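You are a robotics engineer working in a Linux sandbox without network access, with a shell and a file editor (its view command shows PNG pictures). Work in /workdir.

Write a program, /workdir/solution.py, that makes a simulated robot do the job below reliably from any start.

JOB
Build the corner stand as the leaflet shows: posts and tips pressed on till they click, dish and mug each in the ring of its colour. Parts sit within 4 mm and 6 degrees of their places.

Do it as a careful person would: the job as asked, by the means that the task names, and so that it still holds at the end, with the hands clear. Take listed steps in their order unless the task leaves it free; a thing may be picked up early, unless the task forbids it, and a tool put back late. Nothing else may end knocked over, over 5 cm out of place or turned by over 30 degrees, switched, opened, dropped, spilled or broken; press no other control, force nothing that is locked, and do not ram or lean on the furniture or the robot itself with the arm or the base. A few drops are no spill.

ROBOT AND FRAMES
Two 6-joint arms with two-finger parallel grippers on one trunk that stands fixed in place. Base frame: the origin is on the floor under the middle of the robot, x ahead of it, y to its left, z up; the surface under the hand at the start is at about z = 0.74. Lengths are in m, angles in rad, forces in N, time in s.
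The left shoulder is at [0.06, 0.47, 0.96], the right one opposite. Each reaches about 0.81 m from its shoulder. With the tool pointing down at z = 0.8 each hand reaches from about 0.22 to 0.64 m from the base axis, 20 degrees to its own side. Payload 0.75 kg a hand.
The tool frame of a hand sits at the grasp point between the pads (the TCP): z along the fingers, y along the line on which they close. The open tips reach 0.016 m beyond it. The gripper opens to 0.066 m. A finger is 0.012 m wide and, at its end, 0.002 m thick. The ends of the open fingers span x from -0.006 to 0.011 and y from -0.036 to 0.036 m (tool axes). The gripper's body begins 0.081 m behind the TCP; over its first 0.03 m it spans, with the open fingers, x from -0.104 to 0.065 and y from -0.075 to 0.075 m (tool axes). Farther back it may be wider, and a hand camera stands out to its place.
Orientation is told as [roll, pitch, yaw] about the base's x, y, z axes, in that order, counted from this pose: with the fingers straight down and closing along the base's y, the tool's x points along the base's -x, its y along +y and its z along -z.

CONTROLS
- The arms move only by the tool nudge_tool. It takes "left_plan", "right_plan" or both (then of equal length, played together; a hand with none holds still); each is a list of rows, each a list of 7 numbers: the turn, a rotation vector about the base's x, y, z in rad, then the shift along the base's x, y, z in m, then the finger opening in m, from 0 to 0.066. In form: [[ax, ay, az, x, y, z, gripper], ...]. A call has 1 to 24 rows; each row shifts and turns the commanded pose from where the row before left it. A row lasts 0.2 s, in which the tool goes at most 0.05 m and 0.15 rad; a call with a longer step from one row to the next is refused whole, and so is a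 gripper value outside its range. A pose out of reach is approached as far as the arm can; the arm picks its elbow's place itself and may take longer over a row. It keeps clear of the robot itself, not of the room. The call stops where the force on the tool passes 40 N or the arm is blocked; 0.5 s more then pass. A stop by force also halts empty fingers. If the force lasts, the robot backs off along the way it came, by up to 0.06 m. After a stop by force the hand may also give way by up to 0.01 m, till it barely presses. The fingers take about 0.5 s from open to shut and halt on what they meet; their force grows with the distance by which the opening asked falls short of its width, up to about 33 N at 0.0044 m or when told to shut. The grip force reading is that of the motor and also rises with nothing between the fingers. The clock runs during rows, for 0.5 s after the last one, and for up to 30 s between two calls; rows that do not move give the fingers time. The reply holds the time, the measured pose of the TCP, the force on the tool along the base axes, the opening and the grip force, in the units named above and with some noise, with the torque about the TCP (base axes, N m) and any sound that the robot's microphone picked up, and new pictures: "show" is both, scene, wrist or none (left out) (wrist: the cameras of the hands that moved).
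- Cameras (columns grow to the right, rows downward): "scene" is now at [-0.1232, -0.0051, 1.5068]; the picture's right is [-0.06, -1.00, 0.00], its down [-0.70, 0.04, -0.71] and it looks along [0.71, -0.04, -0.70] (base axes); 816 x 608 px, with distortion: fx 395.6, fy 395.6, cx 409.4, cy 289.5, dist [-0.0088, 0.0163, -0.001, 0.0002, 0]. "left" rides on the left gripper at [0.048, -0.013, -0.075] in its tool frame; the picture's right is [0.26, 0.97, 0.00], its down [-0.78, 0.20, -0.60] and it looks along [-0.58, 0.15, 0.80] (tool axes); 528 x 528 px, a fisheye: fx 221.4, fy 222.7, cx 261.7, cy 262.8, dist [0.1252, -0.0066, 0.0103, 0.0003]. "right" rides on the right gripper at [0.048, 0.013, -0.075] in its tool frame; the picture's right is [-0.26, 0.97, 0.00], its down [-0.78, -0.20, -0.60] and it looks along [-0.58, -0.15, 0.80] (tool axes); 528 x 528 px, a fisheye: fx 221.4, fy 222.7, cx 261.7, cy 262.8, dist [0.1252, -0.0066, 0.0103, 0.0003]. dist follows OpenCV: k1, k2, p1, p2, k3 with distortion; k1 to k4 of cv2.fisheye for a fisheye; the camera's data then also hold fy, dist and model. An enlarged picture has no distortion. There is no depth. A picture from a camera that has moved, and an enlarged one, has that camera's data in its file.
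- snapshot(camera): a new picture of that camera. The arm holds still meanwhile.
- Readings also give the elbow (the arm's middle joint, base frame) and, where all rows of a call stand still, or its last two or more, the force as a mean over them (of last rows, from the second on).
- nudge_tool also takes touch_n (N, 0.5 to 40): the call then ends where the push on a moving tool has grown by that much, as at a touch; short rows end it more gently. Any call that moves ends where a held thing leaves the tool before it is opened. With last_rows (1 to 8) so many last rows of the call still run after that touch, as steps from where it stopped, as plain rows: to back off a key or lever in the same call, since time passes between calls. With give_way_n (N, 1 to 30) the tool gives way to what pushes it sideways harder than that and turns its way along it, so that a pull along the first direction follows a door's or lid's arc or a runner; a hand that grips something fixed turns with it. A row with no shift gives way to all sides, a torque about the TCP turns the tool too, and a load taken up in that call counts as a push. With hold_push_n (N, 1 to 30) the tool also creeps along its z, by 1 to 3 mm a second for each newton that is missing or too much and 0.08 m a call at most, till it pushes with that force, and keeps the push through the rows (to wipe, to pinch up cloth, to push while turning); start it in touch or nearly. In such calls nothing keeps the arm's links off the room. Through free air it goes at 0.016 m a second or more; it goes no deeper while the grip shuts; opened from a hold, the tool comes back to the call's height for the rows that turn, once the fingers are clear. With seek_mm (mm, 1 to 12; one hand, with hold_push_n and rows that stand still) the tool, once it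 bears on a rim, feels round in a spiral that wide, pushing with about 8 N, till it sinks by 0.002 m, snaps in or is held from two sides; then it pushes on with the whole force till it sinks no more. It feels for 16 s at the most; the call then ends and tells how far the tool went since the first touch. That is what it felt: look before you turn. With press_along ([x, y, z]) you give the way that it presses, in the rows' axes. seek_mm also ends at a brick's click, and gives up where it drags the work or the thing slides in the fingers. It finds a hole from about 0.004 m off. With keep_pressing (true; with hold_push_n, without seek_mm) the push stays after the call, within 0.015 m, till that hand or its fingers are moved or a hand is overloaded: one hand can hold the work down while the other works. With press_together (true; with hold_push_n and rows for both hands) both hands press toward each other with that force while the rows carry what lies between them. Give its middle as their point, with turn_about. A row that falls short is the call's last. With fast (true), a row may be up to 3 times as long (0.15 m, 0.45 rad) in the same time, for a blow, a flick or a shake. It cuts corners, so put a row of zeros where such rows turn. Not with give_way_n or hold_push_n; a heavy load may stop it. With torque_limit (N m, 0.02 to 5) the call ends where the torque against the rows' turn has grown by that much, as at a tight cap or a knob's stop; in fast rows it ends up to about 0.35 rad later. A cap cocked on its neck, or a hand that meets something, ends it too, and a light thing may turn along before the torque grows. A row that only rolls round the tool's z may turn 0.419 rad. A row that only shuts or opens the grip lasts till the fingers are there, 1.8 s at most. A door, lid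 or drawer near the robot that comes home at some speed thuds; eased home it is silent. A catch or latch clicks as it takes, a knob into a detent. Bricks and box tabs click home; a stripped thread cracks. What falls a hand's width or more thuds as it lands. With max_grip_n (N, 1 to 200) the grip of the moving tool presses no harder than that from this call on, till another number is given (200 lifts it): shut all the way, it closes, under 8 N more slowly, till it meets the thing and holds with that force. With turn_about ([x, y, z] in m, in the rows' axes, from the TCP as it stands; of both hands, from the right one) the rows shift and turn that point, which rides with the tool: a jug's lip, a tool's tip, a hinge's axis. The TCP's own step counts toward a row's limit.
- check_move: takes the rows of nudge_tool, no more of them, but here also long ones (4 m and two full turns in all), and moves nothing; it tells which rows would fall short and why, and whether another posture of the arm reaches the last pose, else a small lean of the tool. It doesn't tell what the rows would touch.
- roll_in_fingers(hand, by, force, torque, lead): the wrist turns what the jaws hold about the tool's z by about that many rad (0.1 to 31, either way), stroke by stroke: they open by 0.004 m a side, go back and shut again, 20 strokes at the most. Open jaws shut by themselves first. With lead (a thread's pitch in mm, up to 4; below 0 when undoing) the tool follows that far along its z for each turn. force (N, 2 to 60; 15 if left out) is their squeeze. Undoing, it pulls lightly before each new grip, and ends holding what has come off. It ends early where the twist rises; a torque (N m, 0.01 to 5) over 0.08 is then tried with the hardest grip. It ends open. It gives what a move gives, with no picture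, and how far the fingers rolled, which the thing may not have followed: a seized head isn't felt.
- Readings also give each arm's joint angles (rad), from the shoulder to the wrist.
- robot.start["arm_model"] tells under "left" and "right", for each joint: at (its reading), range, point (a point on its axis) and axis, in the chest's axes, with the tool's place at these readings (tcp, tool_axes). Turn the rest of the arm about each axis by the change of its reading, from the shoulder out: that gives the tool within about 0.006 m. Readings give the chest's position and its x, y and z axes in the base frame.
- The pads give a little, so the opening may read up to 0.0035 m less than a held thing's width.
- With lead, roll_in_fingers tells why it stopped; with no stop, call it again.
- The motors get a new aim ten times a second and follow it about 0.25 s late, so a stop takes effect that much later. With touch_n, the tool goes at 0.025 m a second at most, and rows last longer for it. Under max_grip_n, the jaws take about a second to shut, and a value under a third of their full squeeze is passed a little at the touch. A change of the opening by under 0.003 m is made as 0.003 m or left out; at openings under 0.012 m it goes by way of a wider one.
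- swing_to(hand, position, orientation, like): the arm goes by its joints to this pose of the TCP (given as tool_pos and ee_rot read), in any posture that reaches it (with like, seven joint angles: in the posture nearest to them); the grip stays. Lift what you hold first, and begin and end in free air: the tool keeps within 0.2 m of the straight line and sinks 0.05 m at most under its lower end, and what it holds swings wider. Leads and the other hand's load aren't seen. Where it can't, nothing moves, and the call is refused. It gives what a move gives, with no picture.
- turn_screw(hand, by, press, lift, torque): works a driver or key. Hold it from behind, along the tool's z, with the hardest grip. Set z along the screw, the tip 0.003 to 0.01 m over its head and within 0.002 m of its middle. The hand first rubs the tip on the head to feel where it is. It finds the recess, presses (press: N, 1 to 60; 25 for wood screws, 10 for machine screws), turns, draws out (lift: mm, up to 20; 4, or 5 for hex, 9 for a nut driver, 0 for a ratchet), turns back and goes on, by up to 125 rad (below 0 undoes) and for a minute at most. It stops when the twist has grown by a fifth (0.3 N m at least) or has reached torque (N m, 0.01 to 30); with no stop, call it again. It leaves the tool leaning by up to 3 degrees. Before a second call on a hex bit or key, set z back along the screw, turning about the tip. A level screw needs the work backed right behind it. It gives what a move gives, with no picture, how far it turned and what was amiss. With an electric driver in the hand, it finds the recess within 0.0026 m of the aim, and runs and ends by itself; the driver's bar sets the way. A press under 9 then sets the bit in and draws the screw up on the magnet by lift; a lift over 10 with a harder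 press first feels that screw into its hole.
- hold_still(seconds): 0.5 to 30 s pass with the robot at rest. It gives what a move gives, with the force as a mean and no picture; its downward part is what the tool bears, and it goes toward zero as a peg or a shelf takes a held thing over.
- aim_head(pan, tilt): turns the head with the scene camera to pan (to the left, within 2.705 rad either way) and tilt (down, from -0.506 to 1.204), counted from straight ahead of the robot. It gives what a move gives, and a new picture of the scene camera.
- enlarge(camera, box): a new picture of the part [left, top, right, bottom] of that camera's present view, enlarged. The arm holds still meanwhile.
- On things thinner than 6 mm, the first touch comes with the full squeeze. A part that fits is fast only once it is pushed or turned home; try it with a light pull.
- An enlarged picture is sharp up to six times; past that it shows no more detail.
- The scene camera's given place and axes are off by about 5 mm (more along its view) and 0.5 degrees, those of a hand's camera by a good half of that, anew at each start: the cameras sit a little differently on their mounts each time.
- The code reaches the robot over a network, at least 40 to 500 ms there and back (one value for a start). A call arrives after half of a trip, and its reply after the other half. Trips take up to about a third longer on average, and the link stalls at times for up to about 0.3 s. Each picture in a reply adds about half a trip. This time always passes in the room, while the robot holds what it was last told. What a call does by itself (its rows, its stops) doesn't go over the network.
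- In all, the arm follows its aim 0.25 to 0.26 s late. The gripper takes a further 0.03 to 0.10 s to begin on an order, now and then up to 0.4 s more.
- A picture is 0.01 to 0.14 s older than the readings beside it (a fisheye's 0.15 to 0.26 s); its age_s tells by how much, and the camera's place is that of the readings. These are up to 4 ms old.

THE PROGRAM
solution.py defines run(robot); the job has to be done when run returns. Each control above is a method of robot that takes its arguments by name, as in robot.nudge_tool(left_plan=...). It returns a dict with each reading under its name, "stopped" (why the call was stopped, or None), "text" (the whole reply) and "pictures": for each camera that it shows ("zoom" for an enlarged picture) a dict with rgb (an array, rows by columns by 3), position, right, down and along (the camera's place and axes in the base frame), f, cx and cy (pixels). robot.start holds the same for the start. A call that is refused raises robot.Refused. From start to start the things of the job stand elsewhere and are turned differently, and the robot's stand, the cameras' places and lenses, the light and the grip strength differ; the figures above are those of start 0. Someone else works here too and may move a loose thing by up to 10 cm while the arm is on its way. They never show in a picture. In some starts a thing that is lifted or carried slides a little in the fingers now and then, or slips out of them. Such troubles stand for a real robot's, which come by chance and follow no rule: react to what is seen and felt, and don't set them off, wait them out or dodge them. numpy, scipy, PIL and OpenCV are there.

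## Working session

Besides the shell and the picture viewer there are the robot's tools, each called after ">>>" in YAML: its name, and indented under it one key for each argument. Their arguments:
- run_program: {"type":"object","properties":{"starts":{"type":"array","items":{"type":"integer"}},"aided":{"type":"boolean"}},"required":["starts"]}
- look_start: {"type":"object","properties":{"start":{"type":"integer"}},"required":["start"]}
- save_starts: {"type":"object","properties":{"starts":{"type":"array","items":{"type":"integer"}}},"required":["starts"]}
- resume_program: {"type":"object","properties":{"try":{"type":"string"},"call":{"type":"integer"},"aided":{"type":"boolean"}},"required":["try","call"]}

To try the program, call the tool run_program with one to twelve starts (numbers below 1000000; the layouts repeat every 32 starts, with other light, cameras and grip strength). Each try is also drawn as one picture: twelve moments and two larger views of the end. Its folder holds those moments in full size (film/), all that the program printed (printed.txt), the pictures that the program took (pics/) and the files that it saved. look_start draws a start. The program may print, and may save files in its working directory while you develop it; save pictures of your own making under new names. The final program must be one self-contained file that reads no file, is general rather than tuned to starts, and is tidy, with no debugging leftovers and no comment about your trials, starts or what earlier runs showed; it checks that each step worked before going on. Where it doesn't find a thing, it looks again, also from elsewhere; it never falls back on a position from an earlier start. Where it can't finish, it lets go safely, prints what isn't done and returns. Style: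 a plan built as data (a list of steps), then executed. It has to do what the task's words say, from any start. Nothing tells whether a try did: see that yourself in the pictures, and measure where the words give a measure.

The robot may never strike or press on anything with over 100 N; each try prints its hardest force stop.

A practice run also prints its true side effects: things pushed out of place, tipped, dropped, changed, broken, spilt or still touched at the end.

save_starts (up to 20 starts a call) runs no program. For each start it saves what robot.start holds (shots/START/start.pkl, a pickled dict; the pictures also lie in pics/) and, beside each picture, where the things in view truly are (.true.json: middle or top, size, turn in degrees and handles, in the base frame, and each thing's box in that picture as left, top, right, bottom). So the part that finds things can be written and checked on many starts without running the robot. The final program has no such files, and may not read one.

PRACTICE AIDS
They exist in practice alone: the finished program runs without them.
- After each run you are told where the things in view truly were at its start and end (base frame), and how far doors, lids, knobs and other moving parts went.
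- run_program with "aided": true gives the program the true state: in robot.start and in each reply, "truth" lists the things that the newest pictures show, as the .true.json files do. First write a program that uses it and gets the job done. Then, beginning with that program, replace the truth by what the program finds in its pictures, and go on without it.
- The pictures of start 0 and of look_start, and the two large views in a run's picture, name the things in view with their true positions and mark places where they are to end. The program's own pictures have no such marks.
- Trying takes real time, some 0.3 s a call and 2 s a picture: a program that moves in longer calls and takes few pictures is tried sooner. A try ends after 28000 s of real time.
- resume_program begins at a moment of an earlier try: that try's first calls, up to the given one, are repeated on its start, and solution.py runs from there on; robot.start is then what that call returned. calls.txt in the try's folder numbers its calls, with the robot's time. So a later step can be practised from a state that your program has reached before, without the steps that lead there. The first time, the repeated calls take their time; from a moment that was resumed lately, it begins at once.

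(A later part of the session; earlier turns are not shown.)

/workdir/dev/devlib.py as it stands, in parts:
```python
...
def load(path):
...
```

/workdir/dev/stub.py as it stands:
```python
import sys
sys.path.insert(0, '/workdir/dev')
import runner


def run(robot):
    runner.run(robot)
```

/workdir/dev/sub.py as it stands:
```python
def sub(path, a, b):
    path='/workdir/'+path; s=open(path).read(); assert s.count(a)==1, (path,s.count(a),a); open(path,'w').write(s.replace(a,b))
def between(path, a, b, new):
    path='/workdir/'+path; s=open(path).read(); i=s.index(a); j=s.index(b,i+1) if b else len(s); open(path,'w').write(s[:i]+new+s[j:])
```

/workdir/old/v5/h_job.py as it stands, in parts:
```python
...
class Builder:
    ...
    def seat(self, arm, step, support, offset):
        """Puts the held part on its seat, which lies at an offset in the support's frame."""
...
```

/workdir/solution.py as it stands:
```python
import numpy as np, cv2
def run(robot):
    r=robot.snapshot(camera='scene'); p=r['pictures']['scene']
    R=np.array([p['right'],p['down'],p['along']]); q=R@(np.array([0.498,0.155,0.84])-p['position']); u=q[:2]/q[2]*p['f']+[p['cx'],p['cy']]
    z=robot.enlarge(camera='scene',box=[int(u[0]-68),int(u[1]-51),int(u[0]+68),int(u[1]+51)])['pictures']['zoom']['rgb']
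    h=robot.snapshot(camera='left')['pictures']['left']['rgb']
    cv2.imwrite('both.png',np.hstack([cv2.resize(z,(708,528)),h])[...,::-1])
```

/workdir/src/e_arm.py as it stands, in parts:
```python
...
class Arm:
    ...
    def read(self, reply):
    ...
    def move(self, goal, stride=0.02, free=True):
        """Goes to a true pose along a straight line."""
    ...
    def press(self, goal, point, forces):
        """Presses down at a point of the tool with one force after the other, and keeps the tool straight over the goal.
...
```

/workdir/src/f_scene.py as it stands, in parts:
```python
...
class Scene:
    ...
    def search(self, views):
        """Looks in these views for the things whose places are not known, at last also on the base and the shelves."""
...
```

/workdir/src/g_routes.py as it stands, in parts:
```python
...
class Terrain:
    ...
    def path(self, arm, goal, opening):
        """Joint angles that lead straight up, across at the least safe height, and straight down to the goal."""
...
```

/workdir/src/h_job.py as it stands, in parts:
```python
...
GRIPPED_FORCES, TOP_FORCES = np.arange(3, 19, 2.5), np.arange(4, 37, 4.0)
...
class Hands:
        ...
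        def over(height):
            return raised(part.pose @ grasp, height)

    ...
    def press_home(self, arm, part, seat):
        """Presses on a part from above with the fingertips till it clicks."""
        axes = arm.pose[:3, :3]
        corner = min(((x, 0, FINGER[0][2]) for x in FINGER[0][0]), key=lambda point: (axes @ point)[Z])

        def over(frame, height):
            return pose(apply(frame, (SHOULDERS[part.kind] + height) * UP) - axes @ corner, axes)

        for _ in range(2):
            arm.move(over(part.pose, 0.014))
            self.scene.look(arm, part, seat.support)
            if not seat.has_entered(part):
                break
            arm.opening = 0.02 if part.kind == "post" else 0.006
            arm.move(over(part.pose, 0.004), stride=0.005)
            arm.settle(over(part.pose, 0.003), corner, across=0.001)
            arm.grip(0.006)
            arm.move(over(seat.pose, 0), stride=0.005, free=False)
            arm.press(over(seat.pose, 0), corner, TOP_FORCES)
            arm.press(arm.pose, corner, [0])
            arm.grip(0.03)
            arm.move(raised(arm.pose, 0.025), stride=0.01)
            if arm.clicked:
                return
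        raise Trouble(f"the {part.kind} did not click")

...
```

>>> resume_program:
  try: "026_start12"
  call: 85

```text
start 12: the program ran to its end; ended at 199 s after 3 calls; force stops 0; side effects: cc post is still touched; picture: runs/028_start12/film.png
truly, at the start (base frame, m): marble stand base middle [0.456, 0.087, 0.756], turned -77.0 degrees; soap shelf middle [0.365, 0.309, 0.759], turned -94.0 degrees; mug shelf middle [0.535, 0.298, 0.758], turned -94.0 degrees; round soap dish middle [0.694, -0.228, 0.752], turned -152.0 degrees; tooth mug middle [0.539, -0.228, 0.782], turned -66.0 degrees; bamboo post middle [0.465, -0.119, 0.792], turned -88.0 degrees; bamboo post middle [0.468, -0.174, 0.792], turned -88.0 degrees; bamboo post middle [0.47, -0.229, 0.792], turned -88.0 degrees; bamboo post middle [0.4, -0.122, 0.792], turned -88.0 degrees; bamboo post middle [0.403, -0.177, 0.792], turned -88.0 degrees; bamboo post middle [0.405, -0.232, 0.792], turned -88.0 degrees; post tip middle [0.311, -0.101, 0.756], turned -52.0 degrees; post tip middle [0.507, -0.164, 0.756], turned -88.0 degrees; post tip middle [0.423, -0.046, 0.751], turned 83.0 degrees; black post tray middle [0.433, -0.175, 0.747], turned -88.0 degrees; black shelf tray middle [0.45, 0.304, 0.745], turned -94.0 degrees
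truly, at the end (base frame, m): marble stand base middle [0.456, 0.087, 0.756], turned -77.0 degrees; soap shelf middle [0.365, 0.309, 0.759], turned -94.0 degrees; mug shelf middle [0.535, 0.298, 0.758], turned -94.0 degrees; round soap dish middle [0.694, -0.228, 0.752], turned -152.0 degrees; tooth mug middle [0.539, -0.228, 0.782], turned -66.0 degrees; bamboo post middle [0.465, -0.119, 0.792], turned -88.0 degrees; bamboo post middle [0.468, -0.174, 0.792], turned -88.0 degrees; bamboo post middle [0.47, -0.229, 0.792], turned -88.0 degrees; bamboo post middle [0.503, 0.16, 0.809], turned 1.0 degrees; bamboo post middle [0.403, -0.177, 0.792], turned -88.0 degrees; bamboo post middle [0.405, -0.232, 0.792], turned -88.0 degrees; post tip middle [0.311, -0.101, 0.756], turned -52.0 degrees; post tip middle [0.507, -0.164, 0.756], turned -88.0 degrees; post tip middle [0.423, -0.046, 0.751], turned 83.0 degrees; black shelf tray middle [0.45, 0.304, 0.745], turned -94.0 degrees; corner stand leaflet middle [0.746, 0.11, 0.873], turned -90.0 degrees
```

```bash
cd /workdir && cp dev/stub.py solution.py && python3 -c "
import cv2,numpy as np
cv2.imwrite('pics/t.png',np.vstack([cv2.imread(f'runs/{r}_start12/both.png') for r in('027','028')]))" && echo ok
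```

```text
ok
```

View /workdir/pics/t.png

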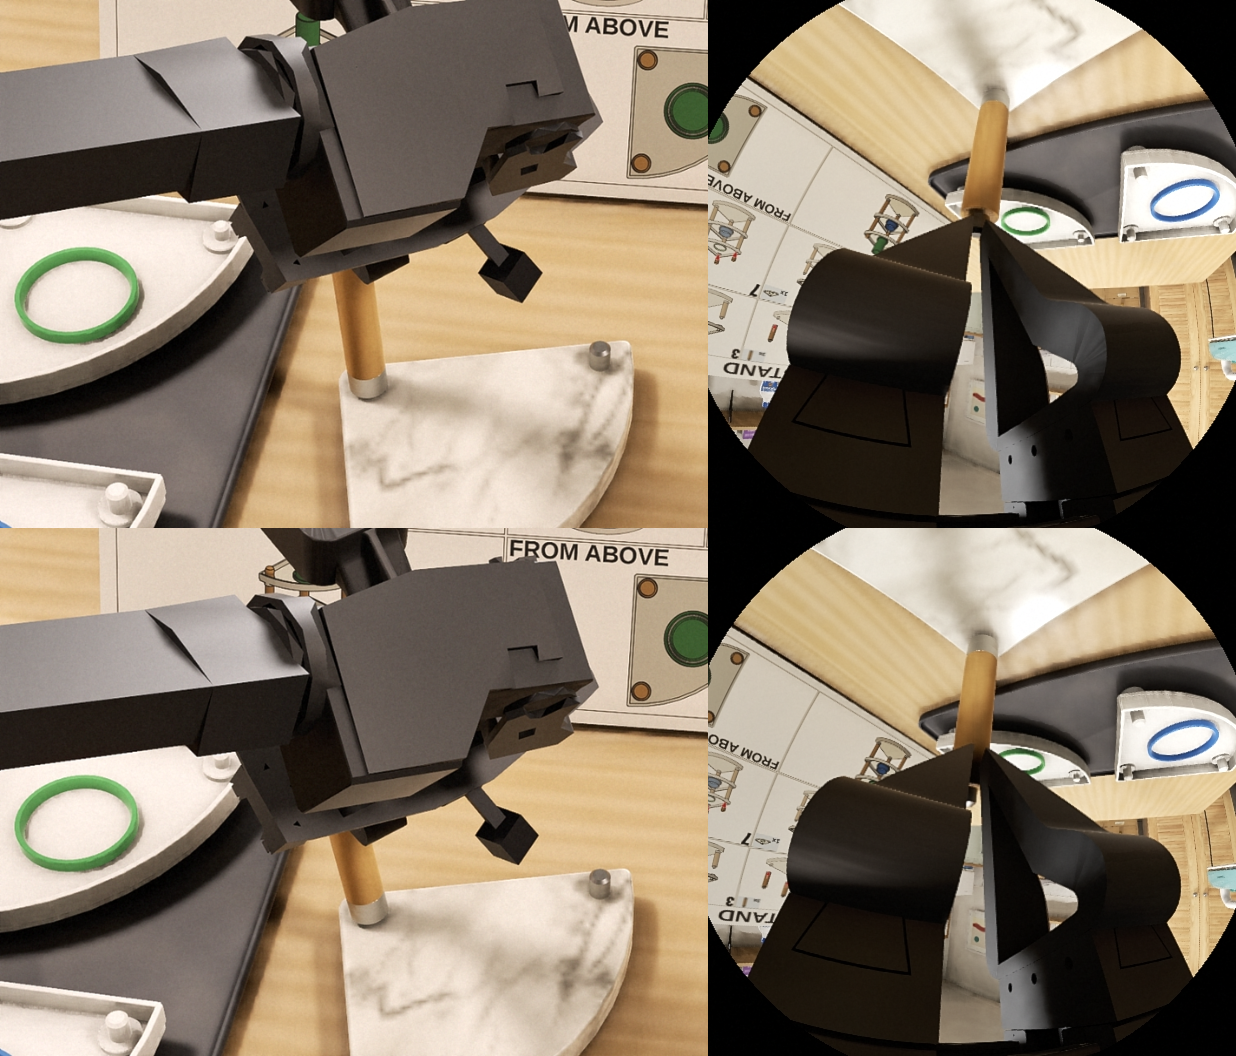

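```bash
cd /workdir && cat > dev/tops.py <<'E'
# statistics of the presses from above
import sys,pickle,re,glob,numpy as np
for d in sorted(sum([glob.glob(f'/workdir/runs/{p}*') for p in sys.argv[1:]],[])):
    L=open(d+'/dev.log').read().split('\n'); starts=[]; kind=None
    for i,l in enumerate(L):
        if 'ROUTE' in l: kind=l.split()[3]; lean=l.split('lean ')[1][:4]
        if ' press 4.0 ' in l:
            seq=[];j=i;snap=False
            while ' press 0 ' not in L[j] and j<len(L)-1:
                if 'snap' in L[j]: snap=True
                elif ' press ' in L[j]: v=np.array(re.search(r'\[([^\]]*)\]',L[j])[1].split(),float); seq.append('%.0f/%.1f'%(np.hypot(*v[:2]),v[2]))
                j+=1
            starts.append((int(l.split()[0]),kind,lean,snap,seq))
    if not starts: continue
    gaps={}
    with open(d+'/log.pkl','rb') as f:
        for i in range(starts[-1][0]+1):
            n,kw,r=pickle.load(f)
            if n=='nudge_tool': h='left' if 'left_plan' in kw else 'right'; gaps[i]=r[h+'_finger_gap']*1e3
    for n,kind,lean,snap,seq in starts: print(d[-11:],n,kind,lean,'gap %.1f'%gaps[n],'SNAP' if snap else '----',' '.join(seq))
E
python3 dev/tops.py 025 026
```

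```text
025_start10 470 tip 0.70 gap 5.5 ---- 1/2.6
025_start15 457 tip 0.50 gap 5.6 SNAP 2/4.3 2/4.2 1/4.4 1/4.3 1/4.1 3/-0.4
/025_start2 106 post 0.70 gap 8.8 SNAP 1/4.1 0/3.6 1/3.5 0/3.4 1/2.5
/025_start2 421 post 0.40 gap 8.8 SNAP 2/2.5 1/1.4 1/1.0 1/0.9 1/-0.2
/025_start2 643 tip 0.60 gap 5.7 SNAP 2/5.9 1/5.0 3/2.3 2/2.0
/025_start3 492 tip 0.30 gap 5.8 SNAP 1/5.3 1/5.1 1/5.1 1/4.9 1/1.3
/025_start3 587 tip 0.50 gap 6.1 SNAP 1/4.4 2/3.0 3/2.7 2/2.4
/025_start4 170 post 0.30 gap 8.8 SNAP 0/3.9 0/3.9 1/3.4 1/3.3 1/2.7
/025_start4 631 tip 0.30 gap 5.5 SNAP 2/8.5 1/8.2 1/8.0 1/7.9 1/3.9
/025_start4 692 tip 0.40 gap 5.4 SNAP 3/8.4 1/7.6 1/6.4 1/2.9
/025_start4 745 tip 0.00 gap 5.4 ---- 0/5.1
/025_start7 83 post 0.70 gap 9.2 SNAP 0/4.4 1/3.2 0/3.1 0/1.8
026_start12 84 post 0.60 gap 5.1 ---- 2/-2.6 4/-11.9
026_start12 98 post 0.60 gap 8.8 SNAP 2/3.2 2/1.3 1/0.1 1/-0.2 1/-0.6 2/-1.6
026_start12 167 post 0.70 gap 8.8 SNAP 1/3.4 1/3.2 1/3.0 1/2.8 1/1.7
026_start12 405 post 0.80 gap 16.4 ---- 1/1.1 1/1.0 1/-0.1 3/-6.4
026_start12 420 post 0.80 gap 8.8 SNAP 1/2.5 1/2.4 2/2.0 2/2.1 1/1.8 1/0.8
026_start12 674 tip 0.90 gap 5.7 SNAP 2/3.9 1/3.1
026_start14 171 post 0.60 gap 9.0 SNAP 1/3.6 1/1.4 1/1.1 1/1.0 1/-0.1
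026_start14 413 post 0.70 gap 8.6 SNAP 0/3.4 1/2.0 1/1.6 1/0.5
/026_start6 88 post 0.40 gap 8.8 SNAP 1/6.0 1/5.5 3/2.7 2/2.4 2/1.5
/026_start6 465 tip 0.50 gap 5.2 SNAP 1/5.6 1/5.4 2/1.9
/026_start8 477 tip 0.60 gap 5.5 SNAP 1/5.8 0/5.2 0/2.6
```

```bash
cd /workdir && python3 - <<'E'
import sys; sys.path.insert(0,'dev')
from sub import *
f='src/h_job.py'
sub(f,'''        """Presses on a part from above with the fingertips till it clicks."""''','''        """Presses on a part from above with the fingertips till it clicks; a post is steadied by its top peg."""''')
sub(f,'''        for _ in range(2):
            arm.move(over(part.pose, 0.014))''','''        for _ in range(4):
            arm.move(over(part.pose, 0.014))''')
sub(f,'''            arm.move(over(seat.pose, 0), stride=0.005, free=False)
            arm.press(over(seat.pose, 0), corner, TOP_FORCES)
            arm.press(arm.pose, corner, [0])
''','''            if part.kind != "post" or 0.007 < arm.gap < 0.012:
                arm.move(over(seat.pose, 0), stride=0.005, free=False)
                arm.press(over(seat.pose, 0), corner, TOP_FORCES)
                arm.press(arm.pose, corner, [0])
''')
E
cat solution.py | head -3
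```

```text
import sys
sys.path.insert(0, '/workdir/dev')
import runner
```

>>> run_program:
  starts: [2,13,31,4,11,16,17,19]
  aided: true

```text
start 2: the program ran to its end; ended at 1329 s after 851 calls; force stops 0; side effects: cc tip is still touched; picture: runs/029_start2/film.png
truly, at the start (base frame, m): marble stand base middle [0.45, -0.008, 0.756], turned -94.0 degrees; soap shelf middle [0.341, 0.199, 0.759], turned -89.0 degrees; mug shelf middle [0.511, 0.202, 0.758], turned -89.0 degrees; round soap dish middle [0.545, -0.271, 0.757], turned -134.0 degrees; tooth mug middle [0.66, -0.342, 0.777], turned -160.0 degrees; bamboo post middle [0.462, -0.224, 0.792], turned -93.0 degrees; bamboo post middle [0.46, -0.279, 0.792], turned -93.0 degrees; bamboo post middle [0.457, -0.334, 0.792], turned -93.0 degrees; bamboo post middle [0.398, -0.221, 0.792], turned -93.0 degrees; bamboo post middle [0.395, -0.276, 0.792], turned -93.0 degrees; bamboo post middle [0.393, -0.331, 0.792], turned -93.0 degrees; post tip middle [0.395, -0.154, 0.749], turned -8.0 degrees; post tip middle [0.569, -0.139, 0.751], turned -107.0 degrees; post tip middle [0.288, -0.327, 0.756], turned 43.0 degrees; black post tray middle [0.425, -0.277, 0.747], turned -93.0 degrees; black shelf tray middle [0.426, 0.201, 0.745], turned -89.0 degrees
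truly, at the end (base frame, m): marble stand base middle [0.45, -0.008, 0.756], turned -94.0 degrees; soap shelf middle [0.45, -0.008, 0.86], turned -94.0 degrees; mug shelf middle [0.45, -0.008, 0.96], turned -94.0 degrees; round soap dish middle [0.457, -0.002, 0.871], turned -72.0 degrees; tooth mug middle [0.66, -0.342, 0.777], turned -160.0 degrees; bamboo post middle [0.502, -0.065, 0.807], turned -145.0 degrees; bamboo post middle [0.401, 0.052, 0.807], turned -22.0 degrees; bamboo post middle [0.502, -0.065, 0.909], turned -16.0 degrees; bamboo post middle [0.401, 0.052, 0.909], turned 65.0 degrees; post tip middle [0.297, 0.544, 1.049], turned -171.0 degrees; post tip middle [0.509, 0.043, 0.977], turned -116.0 degrees; post tip middle [0.502, -0.065, 0.975], turned -50.0 degrees; black post tray middle [0.424, -0.278, 0.747], turned -93.0 degrees
Trouble: the right camera does not show the tip where expected
Trouble: the tip lies another way round
Trouble: the tip did not click
Trouble: the left camera does not show the tip where expected
Trouble: the left camera does not show the tip where expected
Trouble: the right camera does not show the tip where expected
Trouble: the left camera does not show the tip where expected
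Trouble: the right camera does not show the tip where expected
Trouble: the tip does not go down onto its seat
Trouble: there is no place for the tip
Trouble: there is no place for the tip
Trouble: there is no place for the tip
Trouble: there is no place for the tip
Not done: tip on the mug shelf, mug on the mug shelf

start 13: the program ran to its end; ended at 2528 s after 1177 calls; force stops 0; side effects: none; picture: runs/029_start13/film.png
truly, at the start (base frame, m): marble stand base middle [0.456, 0.044, 0.756], turned -116.0 degrees; soap shelf middle [0.365, 0.254, 0.759], turned -87.0 degrees; mug shelf middle [0.535, 0.262, 0.758], turned -87.0 degrees; round soap dish middle [0.563, -0.167, 0.757], turned -90.0 degrees; tooth mug middle [0.563, -0.253, 0.782], turned -90.0 degrees; bamboo post middle [0.48, -0.155, 0.792], turned -90.0 degrees; bamboo post middle [0.48, -0.21, 0.792], turned -90.0 degrees; bamboo post middle [0.48, -0.265, 0.792], turned -90.0 degrees; bamboo post middle [0.415, -0.155, 0.792], turned -90.0 degrees; bamboo post middle [0.415, -0.21, 0.792], turned -90.0 degrees; bamboo post middle [0.415, -0.265, 0.792], turned -90.0 degrees; post tip middle [0.377, -0.164, 0.756], turned 169.0 degrees; post tip middle [0.31, -0.278, 0.756], turned 78.0 degrees; post tip middle [0.42, -0.093, 0.751], turned -139.0 degrees; black shelf tray middle [0.45, 0.258, 0.745], turned -87.0 degrees; black post tray middle [0.445, -0.21, 0.747], turned -90.0 degrees
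truly, at the end (base frame, m): marble stand base middle [0.456, 0.044, 0.756], turned -116.0 degrees; soap shelf middle [0.457, 0.043, 0.86], turned -116.0 degrees; mug shelf middle [0.457, 0.043, 0.96], turned -115.0 degrees; round soap dish middle [0.465, 0.045, 0.871], turned -12.0 degrees; tooth mug middle [0.563, -0.253, 0.782], turned -90.0 degrees; bamboo post middle [0.484, -0.028, 0.807], turned -124.0 degrees; bamboo post middle [0.432, 0.117, 0.807], turned -171.0 degrees; bamboo post middle [0.484, -0.029, 0.909], turned 5.0 degrees; bamboo post middle [0.433, 0.117, 0.909], turned 65.0 degrees; post tip middle [0.531, 0.069, 0.977], turned -147.0 degrees; post tip middle [0.522, 0.048, 0.971], turned 152.0 degrees; post tip middle [0.484, -0.029, 0.976], turned 165.0 degrees; black shelf tray middle [0.45, 0.257, 0.745], turned -87.0 degrees
Trouble: the tip did not click
Trouble: the left camera does not show the tip where expected
Trouble: the fingers did not close on the tip
Trouble: the right camera does not show the tip where expected
Trouble: no arm can take a tip to its seat
Trouble: the right camera does not show the tip where expected
Trouble: the left camera does not show the tip where expected
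Trouble: the right camera does not show the tip where expected
Trouble: the right camera does not show the tip where expected
Trouble: no arm can take a tip to its seat
Trouble: no arm can take a tip to its seat
Trouble: no arm can take a tip to its seat
Trouble: no arm can take a tip to its seat
Trouble: the right camera does not show the tip where expected
Not done: tip on the mug shelf, mug on the mug shelf

start 31: the program ran to its end; ended at 1379 s after 764 calls; force stops 0; side effects: none; picture: runs/029_start31/film.png
truly, at the start (base frame, m): marble stand base middle [0.423, 0.069, 0.756], turned -113.0 degrees; soap shelf middle [0.348, 0.308, 0.759], turned -89.0 degrees; mug shelf middle [0.518, 0.312, 0.758], turned -89.0 degrees; round soap dish middle [0.675, -0.224, 0.752], turned 143.0 degrees; tooth mug middle [0.563, -0.203, 0.782], turned -90.0 degrees; bamboo post middle [0.48, -0.105, 0.792], turned -90.0 degrees; bamboo post middle [0.48, -0.16, 0.792], turned -90.0 degrees; bamboo post middle [0.48, -0.215, 0.792], turned -90.0 degrees; bamboo post middle [0.415, -0.105, 0.792], turned -90.0 degrees; bamboo post middle [0.415, -0.16, 0.792], turned -90.0 degrees; bamboo post middle [0.415, -0.215, 0.792], turned -90.0 degrees; post tip middle [0.443, -0.036, 0.749], turned -177.0 degrees; post tip middle [0.299, -0.132, 0.756], turned 149.0 degrees; post tip middle [0.372, -0.118, 0.756], turned 139.0 degrees; black post tray middle [0.445, -0.16, 0.747], turned -90.0 degrees; black shelf tray middle [0.433, 0.31, 0.745], turned -89.0 degrees
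truly, at the end (base frame, m): marble stand base middle [0.421, 0.068, 0.756], turned -112.0 degrees; soap shelf middle [0.422, 0.068, 0.86], turned -112.0 degrees; mug shelf middle [0.422, 0.069, 0.96], turned -112.0 degrees; round soap dish middle [0.431, 0.072, 0.871], turned 173.0 degrees; tooth mug middle [0.432, 0.073, 0.999], turned -139.0 degrees; bamboo post middle [0.393, 0.14, 0.807], turned -142.0 degrees; bamboo post middle [0.453, -0.002, 0.807], turned -68.0 degrees; bamboo post middle [0.453, -0.002, 0.909], turned -135.0 degrees; bamboo post middle [0.394, 0.14, 0.909], turned 169.0 degrees; post tip middle [0.395, 0.141, 0.976], turned 23.0 degrees; post tip middle [0.453, -0.001, 0.977], turned -69.0 degrees; post tip middle [0.495, 0.1, 0.977], turned 170.0 degrees; black shelf tray middle [0.433, 0.31, 0.745], turned -89.0 degrees
Trouble: the left camera does not show the tip where expected
Trouble: the right arm stopped: right hand out of reach, approached as far as the arm can
Trouble: the tip lies another way round
Trouble: the tip lies another way round
Trouble: the left arm stopped: left hand out of reach, approached as far as the arm can
The stand is built.

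start 4: the program ran to its end; ended at 1170 s after 638 calls; force stops 0; side effects: none; picture: runs/029_start4/film.png
truly, at the start (base frame, m): marble stand base middle [0.448, 0.189, 0.756], turned -88.0 degrees; soap shelf middle [0.366, 0.397, 0.759], turned -90.0 degrees; mug shelf middle [0.536, 0.398, 0.758], turned -90.0 degrees; round soap dish middle [0.563, -0.017, 0.757], turned -90.0 degrees; tooth mug middle [0.563, -0.103, 0.782], turned -90.0 degrees; bamboo post middle [0.48, -0.005, 0.792], turned -90.0 degrees; bamboo post middle [0.48, -0.06, 0.792], turned -90.0 degrees; bamboo post middle [0.48, -0.115, 0.792], turned -90.0 degrees; bamboo post middle [0.415, -0.005, 0.792], turned -90.0 degrees; bamboo post middle [0.415, -0.06, 0.792], turned -90.0 degrees; bamboo post middle [0.415, -0.115, 0.792], turned -90.0 degrees; post tip middle [0.3, 0.054, 0.751], turned -54.0 degrees; post tip middle [0.482, 0.062, 0.751], turned 176.0 degrees; post tip middle [0.319, 0.004, 0.756], turned -92.0 degrees; black post tray middle [0.445, -0.06, 0.747], turned -90.0 degrees; black shelf tray middle [0.451, 0.397, 0.745], turned -90.0 degrees
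truly, at the end (base frame, m): marble stand base middle [0.448, 0.19, 0.756], turned -88.0 degrees; soap shelf middle [0.448, 0.19, 0.86], turned -88.0 degrees; mug shelf middle [0.449, 0.191, 0.96], turned -88.0 degrees; round soap dish middle [0.454, 0.197, 0.871], turned 22.0 degrees; tooth mug middle [0.457, 0.197, 0.999], turned -37.0 degrees; bamboo post middle [0.393, 0.244, 0.807], turned 89.0 degrees; bamboo post middle [0.393, 0.245, 0.909], turned 60.0 degrees; bamboo post middle [0.506, 0.139, 0.807], turned -75.0 degrees; bamboo post middle [0.506, 0.139, 0.909], turned -46.0 degrees; post tip middle [0.394, 0.245, 0.975], turned -43.0 degrees; post tip middle [0.503, 0.248, 0.976], turned -154.0 degrees; post tip middle [0.506, 0.14, 0.976], turned -95.0 degrees; black shelf tray middle [0.451, 0.397, 0.745], turned -90.0 degrees
The stand is built.

start 11: the program ran to its end; ended at 969 s after 644 calls; force stops 0; side effects: none; picture: runs/029_start11/film.png
truly, at the start (base frame, m): marble stand base middle [0.458, 0.042, 0.756], turned -76.0 degrees; soap shelf middle [0.416, 0.256, 0.759], turned -92.0 degrees; mug shelf middle [0.586, 0.251, 0.758], turned -92.0 degrees; round soap dish middle [0.585, -0.163, 0.757], turned -102.0 degrees; tooth mug middle [0.613, -0.253, 0.782], turned -90.0 degrees; bamboo post middle [0.53, -0.155, 0.792], turned -90.0 degrees; bamboo post middle [0.53, -0.21, 0.792], turned -90.0 degrees; bamboo post middle [0.53, -0.265, 0.792], turned -90.0 degrees; bamboo post middle [0.465, -0.155, 0.792], turned -90.0 degrees; bamboo post middle [0.465, -0.21, 0.792], turned -90.0 degrees; bamboo post middle [0.465, -0.265, 0.792], turned -90.0 degrees; post tip middle [0.444, -0.087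, 0.751], turned 39.0 degrees; post tip middle [0.346, -0.185, 0.756], turned 102.0 degrees; post tip middle [0.626, -0.086, 0.751], turned -68.0 degrees; black shelf tray middle [0.501, 0.253, 0.745], turned -92.0 degrees; black post tray middle [0.495, -0.21, 0.747], turned -90.0 degrees
truly, at the end (base frame, m): marble stand base middle [0.458, 0.042, 0.756], turned -76.0 degrees; soap shelf middle [0.458, 0.042, 0.86], turned -76.0 degrees; mug shelf middle [0.457, 0.042, 0.96], turned -77.0 degrees; round soap dish middle [0.463, 0.051, 0.871], turned -34.0 degrees; tooth mug middle [0.461, 0.051, 0.999], turned -110.0 degrees; bamboo post middle [0.393, 0.083, 0.807], turned -133.0 degrees; bamboo post middle [0.499, 0.11, 0.807], turned -134.0 degrees; bamboo post middle [0.393, 0.084, 0.909], turned -177.0 degrees; bamboo post middle [0.525, 0.004, 0.909], turned 168.0 degrees; bamboo post middle [0.499, 0.11, 0.909], turned -175.0 degrees; post tip middle [0.524, 0.004, 0.975], turned -24.0 degrees; post tip middle [0.499, 0.111, 0.976], turned 98.0 degrees; post tip middle [0.392, 0.084, 0.976], turned -64.0 degrees
The stand is built.

start 16: the program ran to its end; ended at 1266 s after 713 calls; force stops 0; side effects: none; picture: runs/029_start16/film.png
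truly, at the start (base frame, m): marble stand base middle [0.501, 0.076, 0.756], turned -99.0 degrees; soap shelf middle [0.408, 0.317, 0.759], turned -91.0 degrees; mug shelf middle [0.578, 0.314, 0.758], turned -91.0 degrees; round soap dish middle [0.613, -0.117, 0.757], turned -90.0 degrees; tooth mug middle [0.731, -0.213, 0.777], turned 59.0 degrees; bamboo post middle [0.53, -0.105, 0.792], turned -90.0 degrees; bamboo post middle [0.53, -0.16, 0.792], turned -90.0 degrees; bamboo post middle [0.53, -0.215, 0.792], turned -90.0 degrees; bamboo post middle [0.465, -0.105, 0.792], turned -90.0 degrees; bamboo post middle [0.465, -0.16, 0.792], turned -90.0 degrees; bamboo post middle [0.465, -0.215, 0.792], turned -90.0 degrees; post tip middle [0.403, -0.081, 0.756], turned -37.0 degrees; post tip middle [0.58, -0.038, 0.751], turned 143.0 degrees; post tip middle [0.373, -0.155, 0.756], turned -62.0 degrees; black post tray middle [0.495, -0.16, 0.747], turned -90.0 degrees; black shelf tray middle [0.493, 0.315, 0.745], turned -91.0 degrees
truly, at the end (base frame, m): marble stand base middle [0.501, 0.076, 0.756], turned -99.0 degrees; soap shelf middle [0.501, 0.075, 0.86], turned -99.0 degrees; mug shelf middle [0.5, 0.075, 0.96], turned -99.0 degrees; round soap dish middle [0.506, 0.08, 0.871], turned -40.0 degrees; tooth mug middle [0.507, 0.081, 0.999], turned 67.0 degrees; bamboo post middle [0.548, 0.015, 0.807], turned -3.0 degrees; bamboo post middle [0.457, 0.139, 0.807], turned -136.0 degrees; bamboo post middle [0.457, 0.139, 0.909], turned -142.0 degrees; bamboo post middle [0.565, 0.122, 0.909], turned -119.0 degrees; bamboo post middle [0.548, 0.014, 0.909], turned 36.0 degrees; post tip middle [0.564, 0.122, 0.976], turned -27.0 degrees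; post tip middle [0.456, 0.138, 0.975], turned 10.0 degrees; post tip middle [0.548, 0.014, 0.975], turned 47.0 degrees; black shelf tray middle [0.493, 0.315, 0.745], turned -91.0 degrees
Trouble: the fingers did not close on the tip
The stand is built.

start 17: the program ran to its end; ended at 1399 s after 733 calls; force stops 0; side effects: none; picture: runs/029_start17/film.png
truly, at the start (base frame, m): marble stand base middle [0.487, 0.084, 0.756], turned -112.0 degrees; soap shelf middle [0.398, 0.297, 0.759], turned -85.0 degrees; mug shelf middle [0.567, 0.313, 0.758], turned -85.0 degrees; round soap dish middle [0.603, -0.119, 0.757], turned -88.0 degrees; tooth mug middle [0.605, -0.205, 0.782], turned -88.0 degrees; bamboo post middle [0.519, -0.11, 0.792], turned -88.0 degrees; bamboo post middle [0.521, -0.165, 0.792], turned -88.0 degrees; bamboo post middle [0.523, -0.22, 0.792], turned -88.0 degrees; bamboo post middle [0.454, -0.111, 0.792], turned -88.0 degrees; bamboo post middle [0.456, -0.166, 0.792], turned -88.0 degrees; bamboo post middle [0.458, -0.221, 0.792], turned -88.0 degrees; post tip middle [0.38, -0.035, 0.751], turned 93.0 degrees; post tip middle [0.332, -0.197, 0.756], turned -94.0 degrees; post tip middle [0.492, -0.041, 0.751], turned -40.0 degrees; black post tray middle [0.486, -0.166, 0.747], turned -88.0 degrees; black shelf tray middle [0.482, 0.305, 0.745], turned -85.0 degrees
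truly, at the end (base frame, m): marble stand base middle [0.486, 0.084, 0.756], turned -111.0 degrees; soap shelf middle [0.486, 0.083, 0.86], turned -111.0 degrees; mug shelf middle [0.486, 0.083, 0.96], turned -111.0 degrees; round soap dish middle [0.493, 0.087, 0.871], turned -83.0 degrees; tooth mug middle [0.493, 0.087, 0.999], turned -9.0 degrees; bamboo post middle [0.52, 0.014, 0.807], turned -7.0 degrees; bamboo post middle [0.456, 0.155, 0.909], turned 18.0 degrees; bamboo post middle [0.457, 0.155, 0.807], turned -143.0 degrees; bamboo post middle [0.519, 0.014, 0.909], turned 177.0 degrees; post tip middle [0.456, 0.154, 0.976], turned 93.0 degrees; post tip middle [0.518, 0.013, 0.976], turned 136.0 degrees; post tip middle [0.558, 0.115, 0.976], turned -57.0 degrees; black shelf tray middle [0.482, 0.305, 0.745], turned -85.0 degrees
The stand is built.

start 19: the program ran to its end; ended at 1156 s after 644 calls; force stops 0; side effects: none; picture: runs/029_start19/film.png
truly, at the start (base frame, m): marble stand base middle [0.46, 0.183, 0.756], turned -88.0 degrees; soap shelf middle [0.357, 0.404, 0.759], turned -89.0 degrees; mug shelf middle [0.527, 0.407, 0.758], turned -89.0 degrees; round soap dish middle [0.655, -0.138, 0.752], turned -99.0 degrees; tooth mug middle [0.553, -0.12, 0.782], turned -93.0 degrees; bamboo post middle [0.476, -0.018, 0.792], turned -93.0 degrees; bamboo post middle [0.473, -0.073, 0.792], turned -93.0 degrees; bamboo post middle [0.47, -0.128, 0.792], turned -93.0 degrees; bamboo post middle [0.411, -0.015, 0.792], turned -93.0 degrees; bamboo post middle [0.408, -0.07, 0.792], turned -93.0 degrees; bamboo post middle [0.405, -0.124, 0.792], turned -93.0 degrees; post tip middle [0.301, -0.009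, 0.756], turned -123.0 degrees; post tip middle [0.314, -0.14, 0.756], turned -154.0 degrees; post tip middle [0.292, -0.098, 0.756], turned 97.0 degrees; black post tray middle [0.438, -0.071, 0.747], turned -93.0 degrees
truly, at the end (base frame, m): marble stand base middle [0.46, 0.183, 0.756], turned -87.0 degrees; soap shelf middle [0.46, 0.183, 0.86], turned -87.0 degrees; mug shelf middle [0.459, 0.183, 0.96], turned -88.0 degrees; round soap dish middle [0.464, 0.189, 0.871], turned 13.0 degrees; tooth mug middle [0.466, 0.19, 0.999], turned -26.0 degrees; bamboo post middle [0.519, 0.132, 0.807], turned -119.0 degrees; bamboo post middle [0.404, 0.237, 0.909], turned 176.0 degrees; bamboo post middle [0.405, 0.237, 0.807], turned -122.0 degrees; bamboo post middle [0.518, 0.132, 0.909], turned -92.0 degrees; post tip middle [0.514, 0.241, 0.977], turned -75.0 degrees; post tip middle [0.405, 0.237, 0.976], turned -131.0 degrees; post tip middle [0.518, 0.132, 0.976], turned 67.0 degrees; black shelf tray middle [0.442, 0.406, 0.745], turned -89.0 degrees
The stand is built.
```

```bash
cd /workdir; for s in 2 13 31; do dev/brief.sh 029_start$s | tail -n +10 | cut -c1-230; done; dev/brief.sh 029_start16 | grep -A1 Trouble | cut -c1-200
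```

```text
405 t1202 #59 mug shelf l c0.8 l0.30 | seat | d(0.2,2.9) | d(0.1,0.2)  minq 0.86/0.61 n7
444 t1321 #66 tip r c3.8 l0.90 | seat | d(0.7,7.7) | d(0.5,4.) | d(0.3,1.) | snap@12.0  minq 0.41/0.36 n7
516 t1502 #73 tip r c2.0 l0.60 | **523 #75 PRINT Trouble: the right camera does not show the tip where expected  minq 0.60/0.06 n2
537 t1578 #75 tip r c2.3 l0.70 | seat | d(1.7,7.7) | snap@18.0  minq 0.72/0.80 n5
579 t1721 #80 tip r c9.4 l0.13 | stop  minq 0.73/0.66 n4
605 t1788 #84 tip r c2.0 l0.67 | **611 #85 PRINT Trouble: the tip lies another way round  minq 0.83/0.65 n1
620 t1819 #85 tip l c1.9 l0.50 | seat | d(1.2,5.5) | d(4.9,3.2) | **669 #91 PRINT Trouble: the tip did not click  minq 0.65/0.43 n6
678 t1966 #91 tip l c1.5 l0.68 | **682 #92 PRINT Trouble: the left camera does not show the tip where expected  minq 0.83/0.33 n1
691 t1990 #92 tip l c1.8 l0.69 | **695 #93 PRINT Trouble: the left camera does not show the tip where expected  minq 0.82/0.30 n1
704 t2017 #93 tip r c1.9 l0.72 | **708 #94 PRINT Trouble: the right camera does not show the tip where expected  minq 0.69/0.16 n1
717 t2045 #94 tip l c2.0 l0.69 | **721 #95 PRINT Trouble: the left camera does not show the tip where expected  minq 0.72/0.25 n1
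730 t2068 #95 tip r c2.1 l0.71 | **734 #96 PRINT Trouble: the right camera does not show the tip where expected  minq 0.71/0.19 n1
743 t2092 #96 tip l c2.1 l0.79 | seat | d(3.9,9.5) | d(2.2,11.7) | d(4.8,9.7) | d(0.5,12.1) | d(3.7,16.3) | **829 #109 PRINT Trouble: the tip does not go down onto its seat  minq 0.80/0.34 n13
**838 #109 PRINT Trouble: there is no place for the tip
**845 #109 PRINT Trouble: there is no place for the tip
**847 #109 PRINT Trouble: there is no place for the tip
**849 #109 PRINT Trouble: there is no place for the tip
**851 #109 PRINT Not done: tip on the mug shelf, mug on the mug shelf
**851 #109 end
371 t1196 #54 mug shelf l c0.3 l0.20 | seat | d(0.3,1.2) | d(0.8,0.7)  minq 0.81/0.90 n7
414 t1325 #61 tip l c4.2 l0.70 | seat | d(1.3,7.) | d(1.0,4.2) | d(0.3,4.3) | d(0.6,4.3) | d(0.9,4.5) | **529 #70 PRINT Trouble: the tip did not click  minq 0.77/0.52 n9
538 t1667 #70 tip l c1.4 l0.63 | **542 #71 PRINT Trouble: the left camera does not show the tip where expected  minq 0.66/0.28 n1
551 t1693 #71 tip l c3.2 l0.98 | **563 #73 PRINT Trouble: the fingers did not close on the tip  minq 0.68/0.40 n2
575 t1763 #73 tip r c3.3 l0.90 | seat | d(1.4,20.) | snap@1.5  minq 0.70/0.30 n7
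626 t1948 #80 tip r c2.0 l0.60 | **633 #82 PRINT Trouble: the right camera does not show the tip where expected  minq 0.69/0.11 n2
645 t2021 #82 tip r c2.7 l0.70 | seat | d(0.3,7.) | d(0.1,6.3) | snap@12.0 | **725 #88 PRINT Trouble: no arm can take a tip to its seat  minq 0.80/0.56 n6
772 t2505 #92 tip r c11.1 l0.07 | **776 #93 PRINT Trouble: the right camera does not show the tip where expected  minq 0.78/0.24 n1
809 t2648 #93 tip l c2.6 l0.70 | **813 #94 PRINT Trouble: the left camera does not show the tip where expected  minq 0.71/0.20 n1
862 t2851 #98 tip r c11.0 l0.07 | **866 #99 PRINT Trouble: the right camera does not show the tip where expected  minq 0.70/0.24 n1
916 t3030 #103 tip r c11.7 l0.13 | **925 #105 PRINT Trouble: the right camera does not show the tip where expected  minq 0.70/0.22 n2
**975 #109 PRINT Trouble: no arm can take a tip to its seat  minq 0.84/1.00 n4
**1024 #113 PRINT Trouble: no arm can take a tip to its seat  minq 0.85/1.00 n4
**1057 #113 PRINT Trouble: no arm can take a tip to its seat
**1105 #117 PRINT Trouble: no arm can take a tip to its seat  minq 0.82/1.00 n4
1154 t3978 #121 tip r c12.1 l0.07 | **1159 #122 PRINT Trouble: the right camera does not show the tip where expected  minq 0.72/0.18 n1
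**1177 #122 PRINT Not done: tip on the mug shelf, mug on the mug shelf
**1177 #122 end
405 t1319 #62 post r c1.5 l0.80 | seat | d(0.5,0.6) | snap@8.0  minq 0.81/0.82 n6
445 t1441 #68 mug shelf l c0.2 l0.10 | seat | d(0.1,1.4) | d(0.0,0.9)  minq 0.89/0.89 n7
484 t1548 #75 tip l c1.4 l0.50 | **490 #77 PRINT Trouble: the left camera does not show the tip where expected  minq 0.62/-0.01 n2
503 t1622 #77 tip l c1.9 l0.50 | seat | d(0.9,7.1) | d(0.9,2.1) | snap@4.0  minq 0.81/0.57 n6
554 t1754 #83 tip r c2.3 l0.80 | seat | d(0.4,9.1) | d(0.5,6.9) | snap@13.0  minq 0.83/0.65 n7
613 t1956 #90 tip r c3.9 l0.67 | **619 #91 PRINT Trouble: the right arm stopped: right hand out of reach, approached as far as the arm can  minq 0.92/0.67 n1
629 t1991 #91 tip l c3.9 l0.57 | **634 #92 PRINT Trouble: the tip lies another way round  minq 0.80/0.58 n1
643 t2027 #92 tip r c5.8 l0.67 | **648 #93 PRINT Trouble: the tip lies another way round  minq 0.49/0.69 n1
657 t2058 #93 tip l c4.0 l0.67 | **663 #94 PRINT Trouble: the left arm stopped: left hand out of reach, approached as far as the arm can  minq 0.90/0.75 n1
672 t2091 #94 tip l c4.8 l0.57 | seat | d(0.3,7.) | snap@8.0  minq 0.67/0.79 n5
708 t2203 #99 mug r c1.1 l0.75 | seat | d(1.4,1.7) | d(1.5,0.6) | **764 #106 PRINT The stand is built.  minq 0.67/0.54 n7
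**764 #106 end
576 t1735 #78 tip l c0.9 l0.00 | **591 #80 PRINT Trouble: the fingers did not close on the tip  minq 0.86/0.65 n2
601 t1787 #80 tip l c1.0 l0.00 | seat | d(0.3,7.1) | d(0.2,4.5) | snap@20.0  minq 0.80/0.68 n6
```

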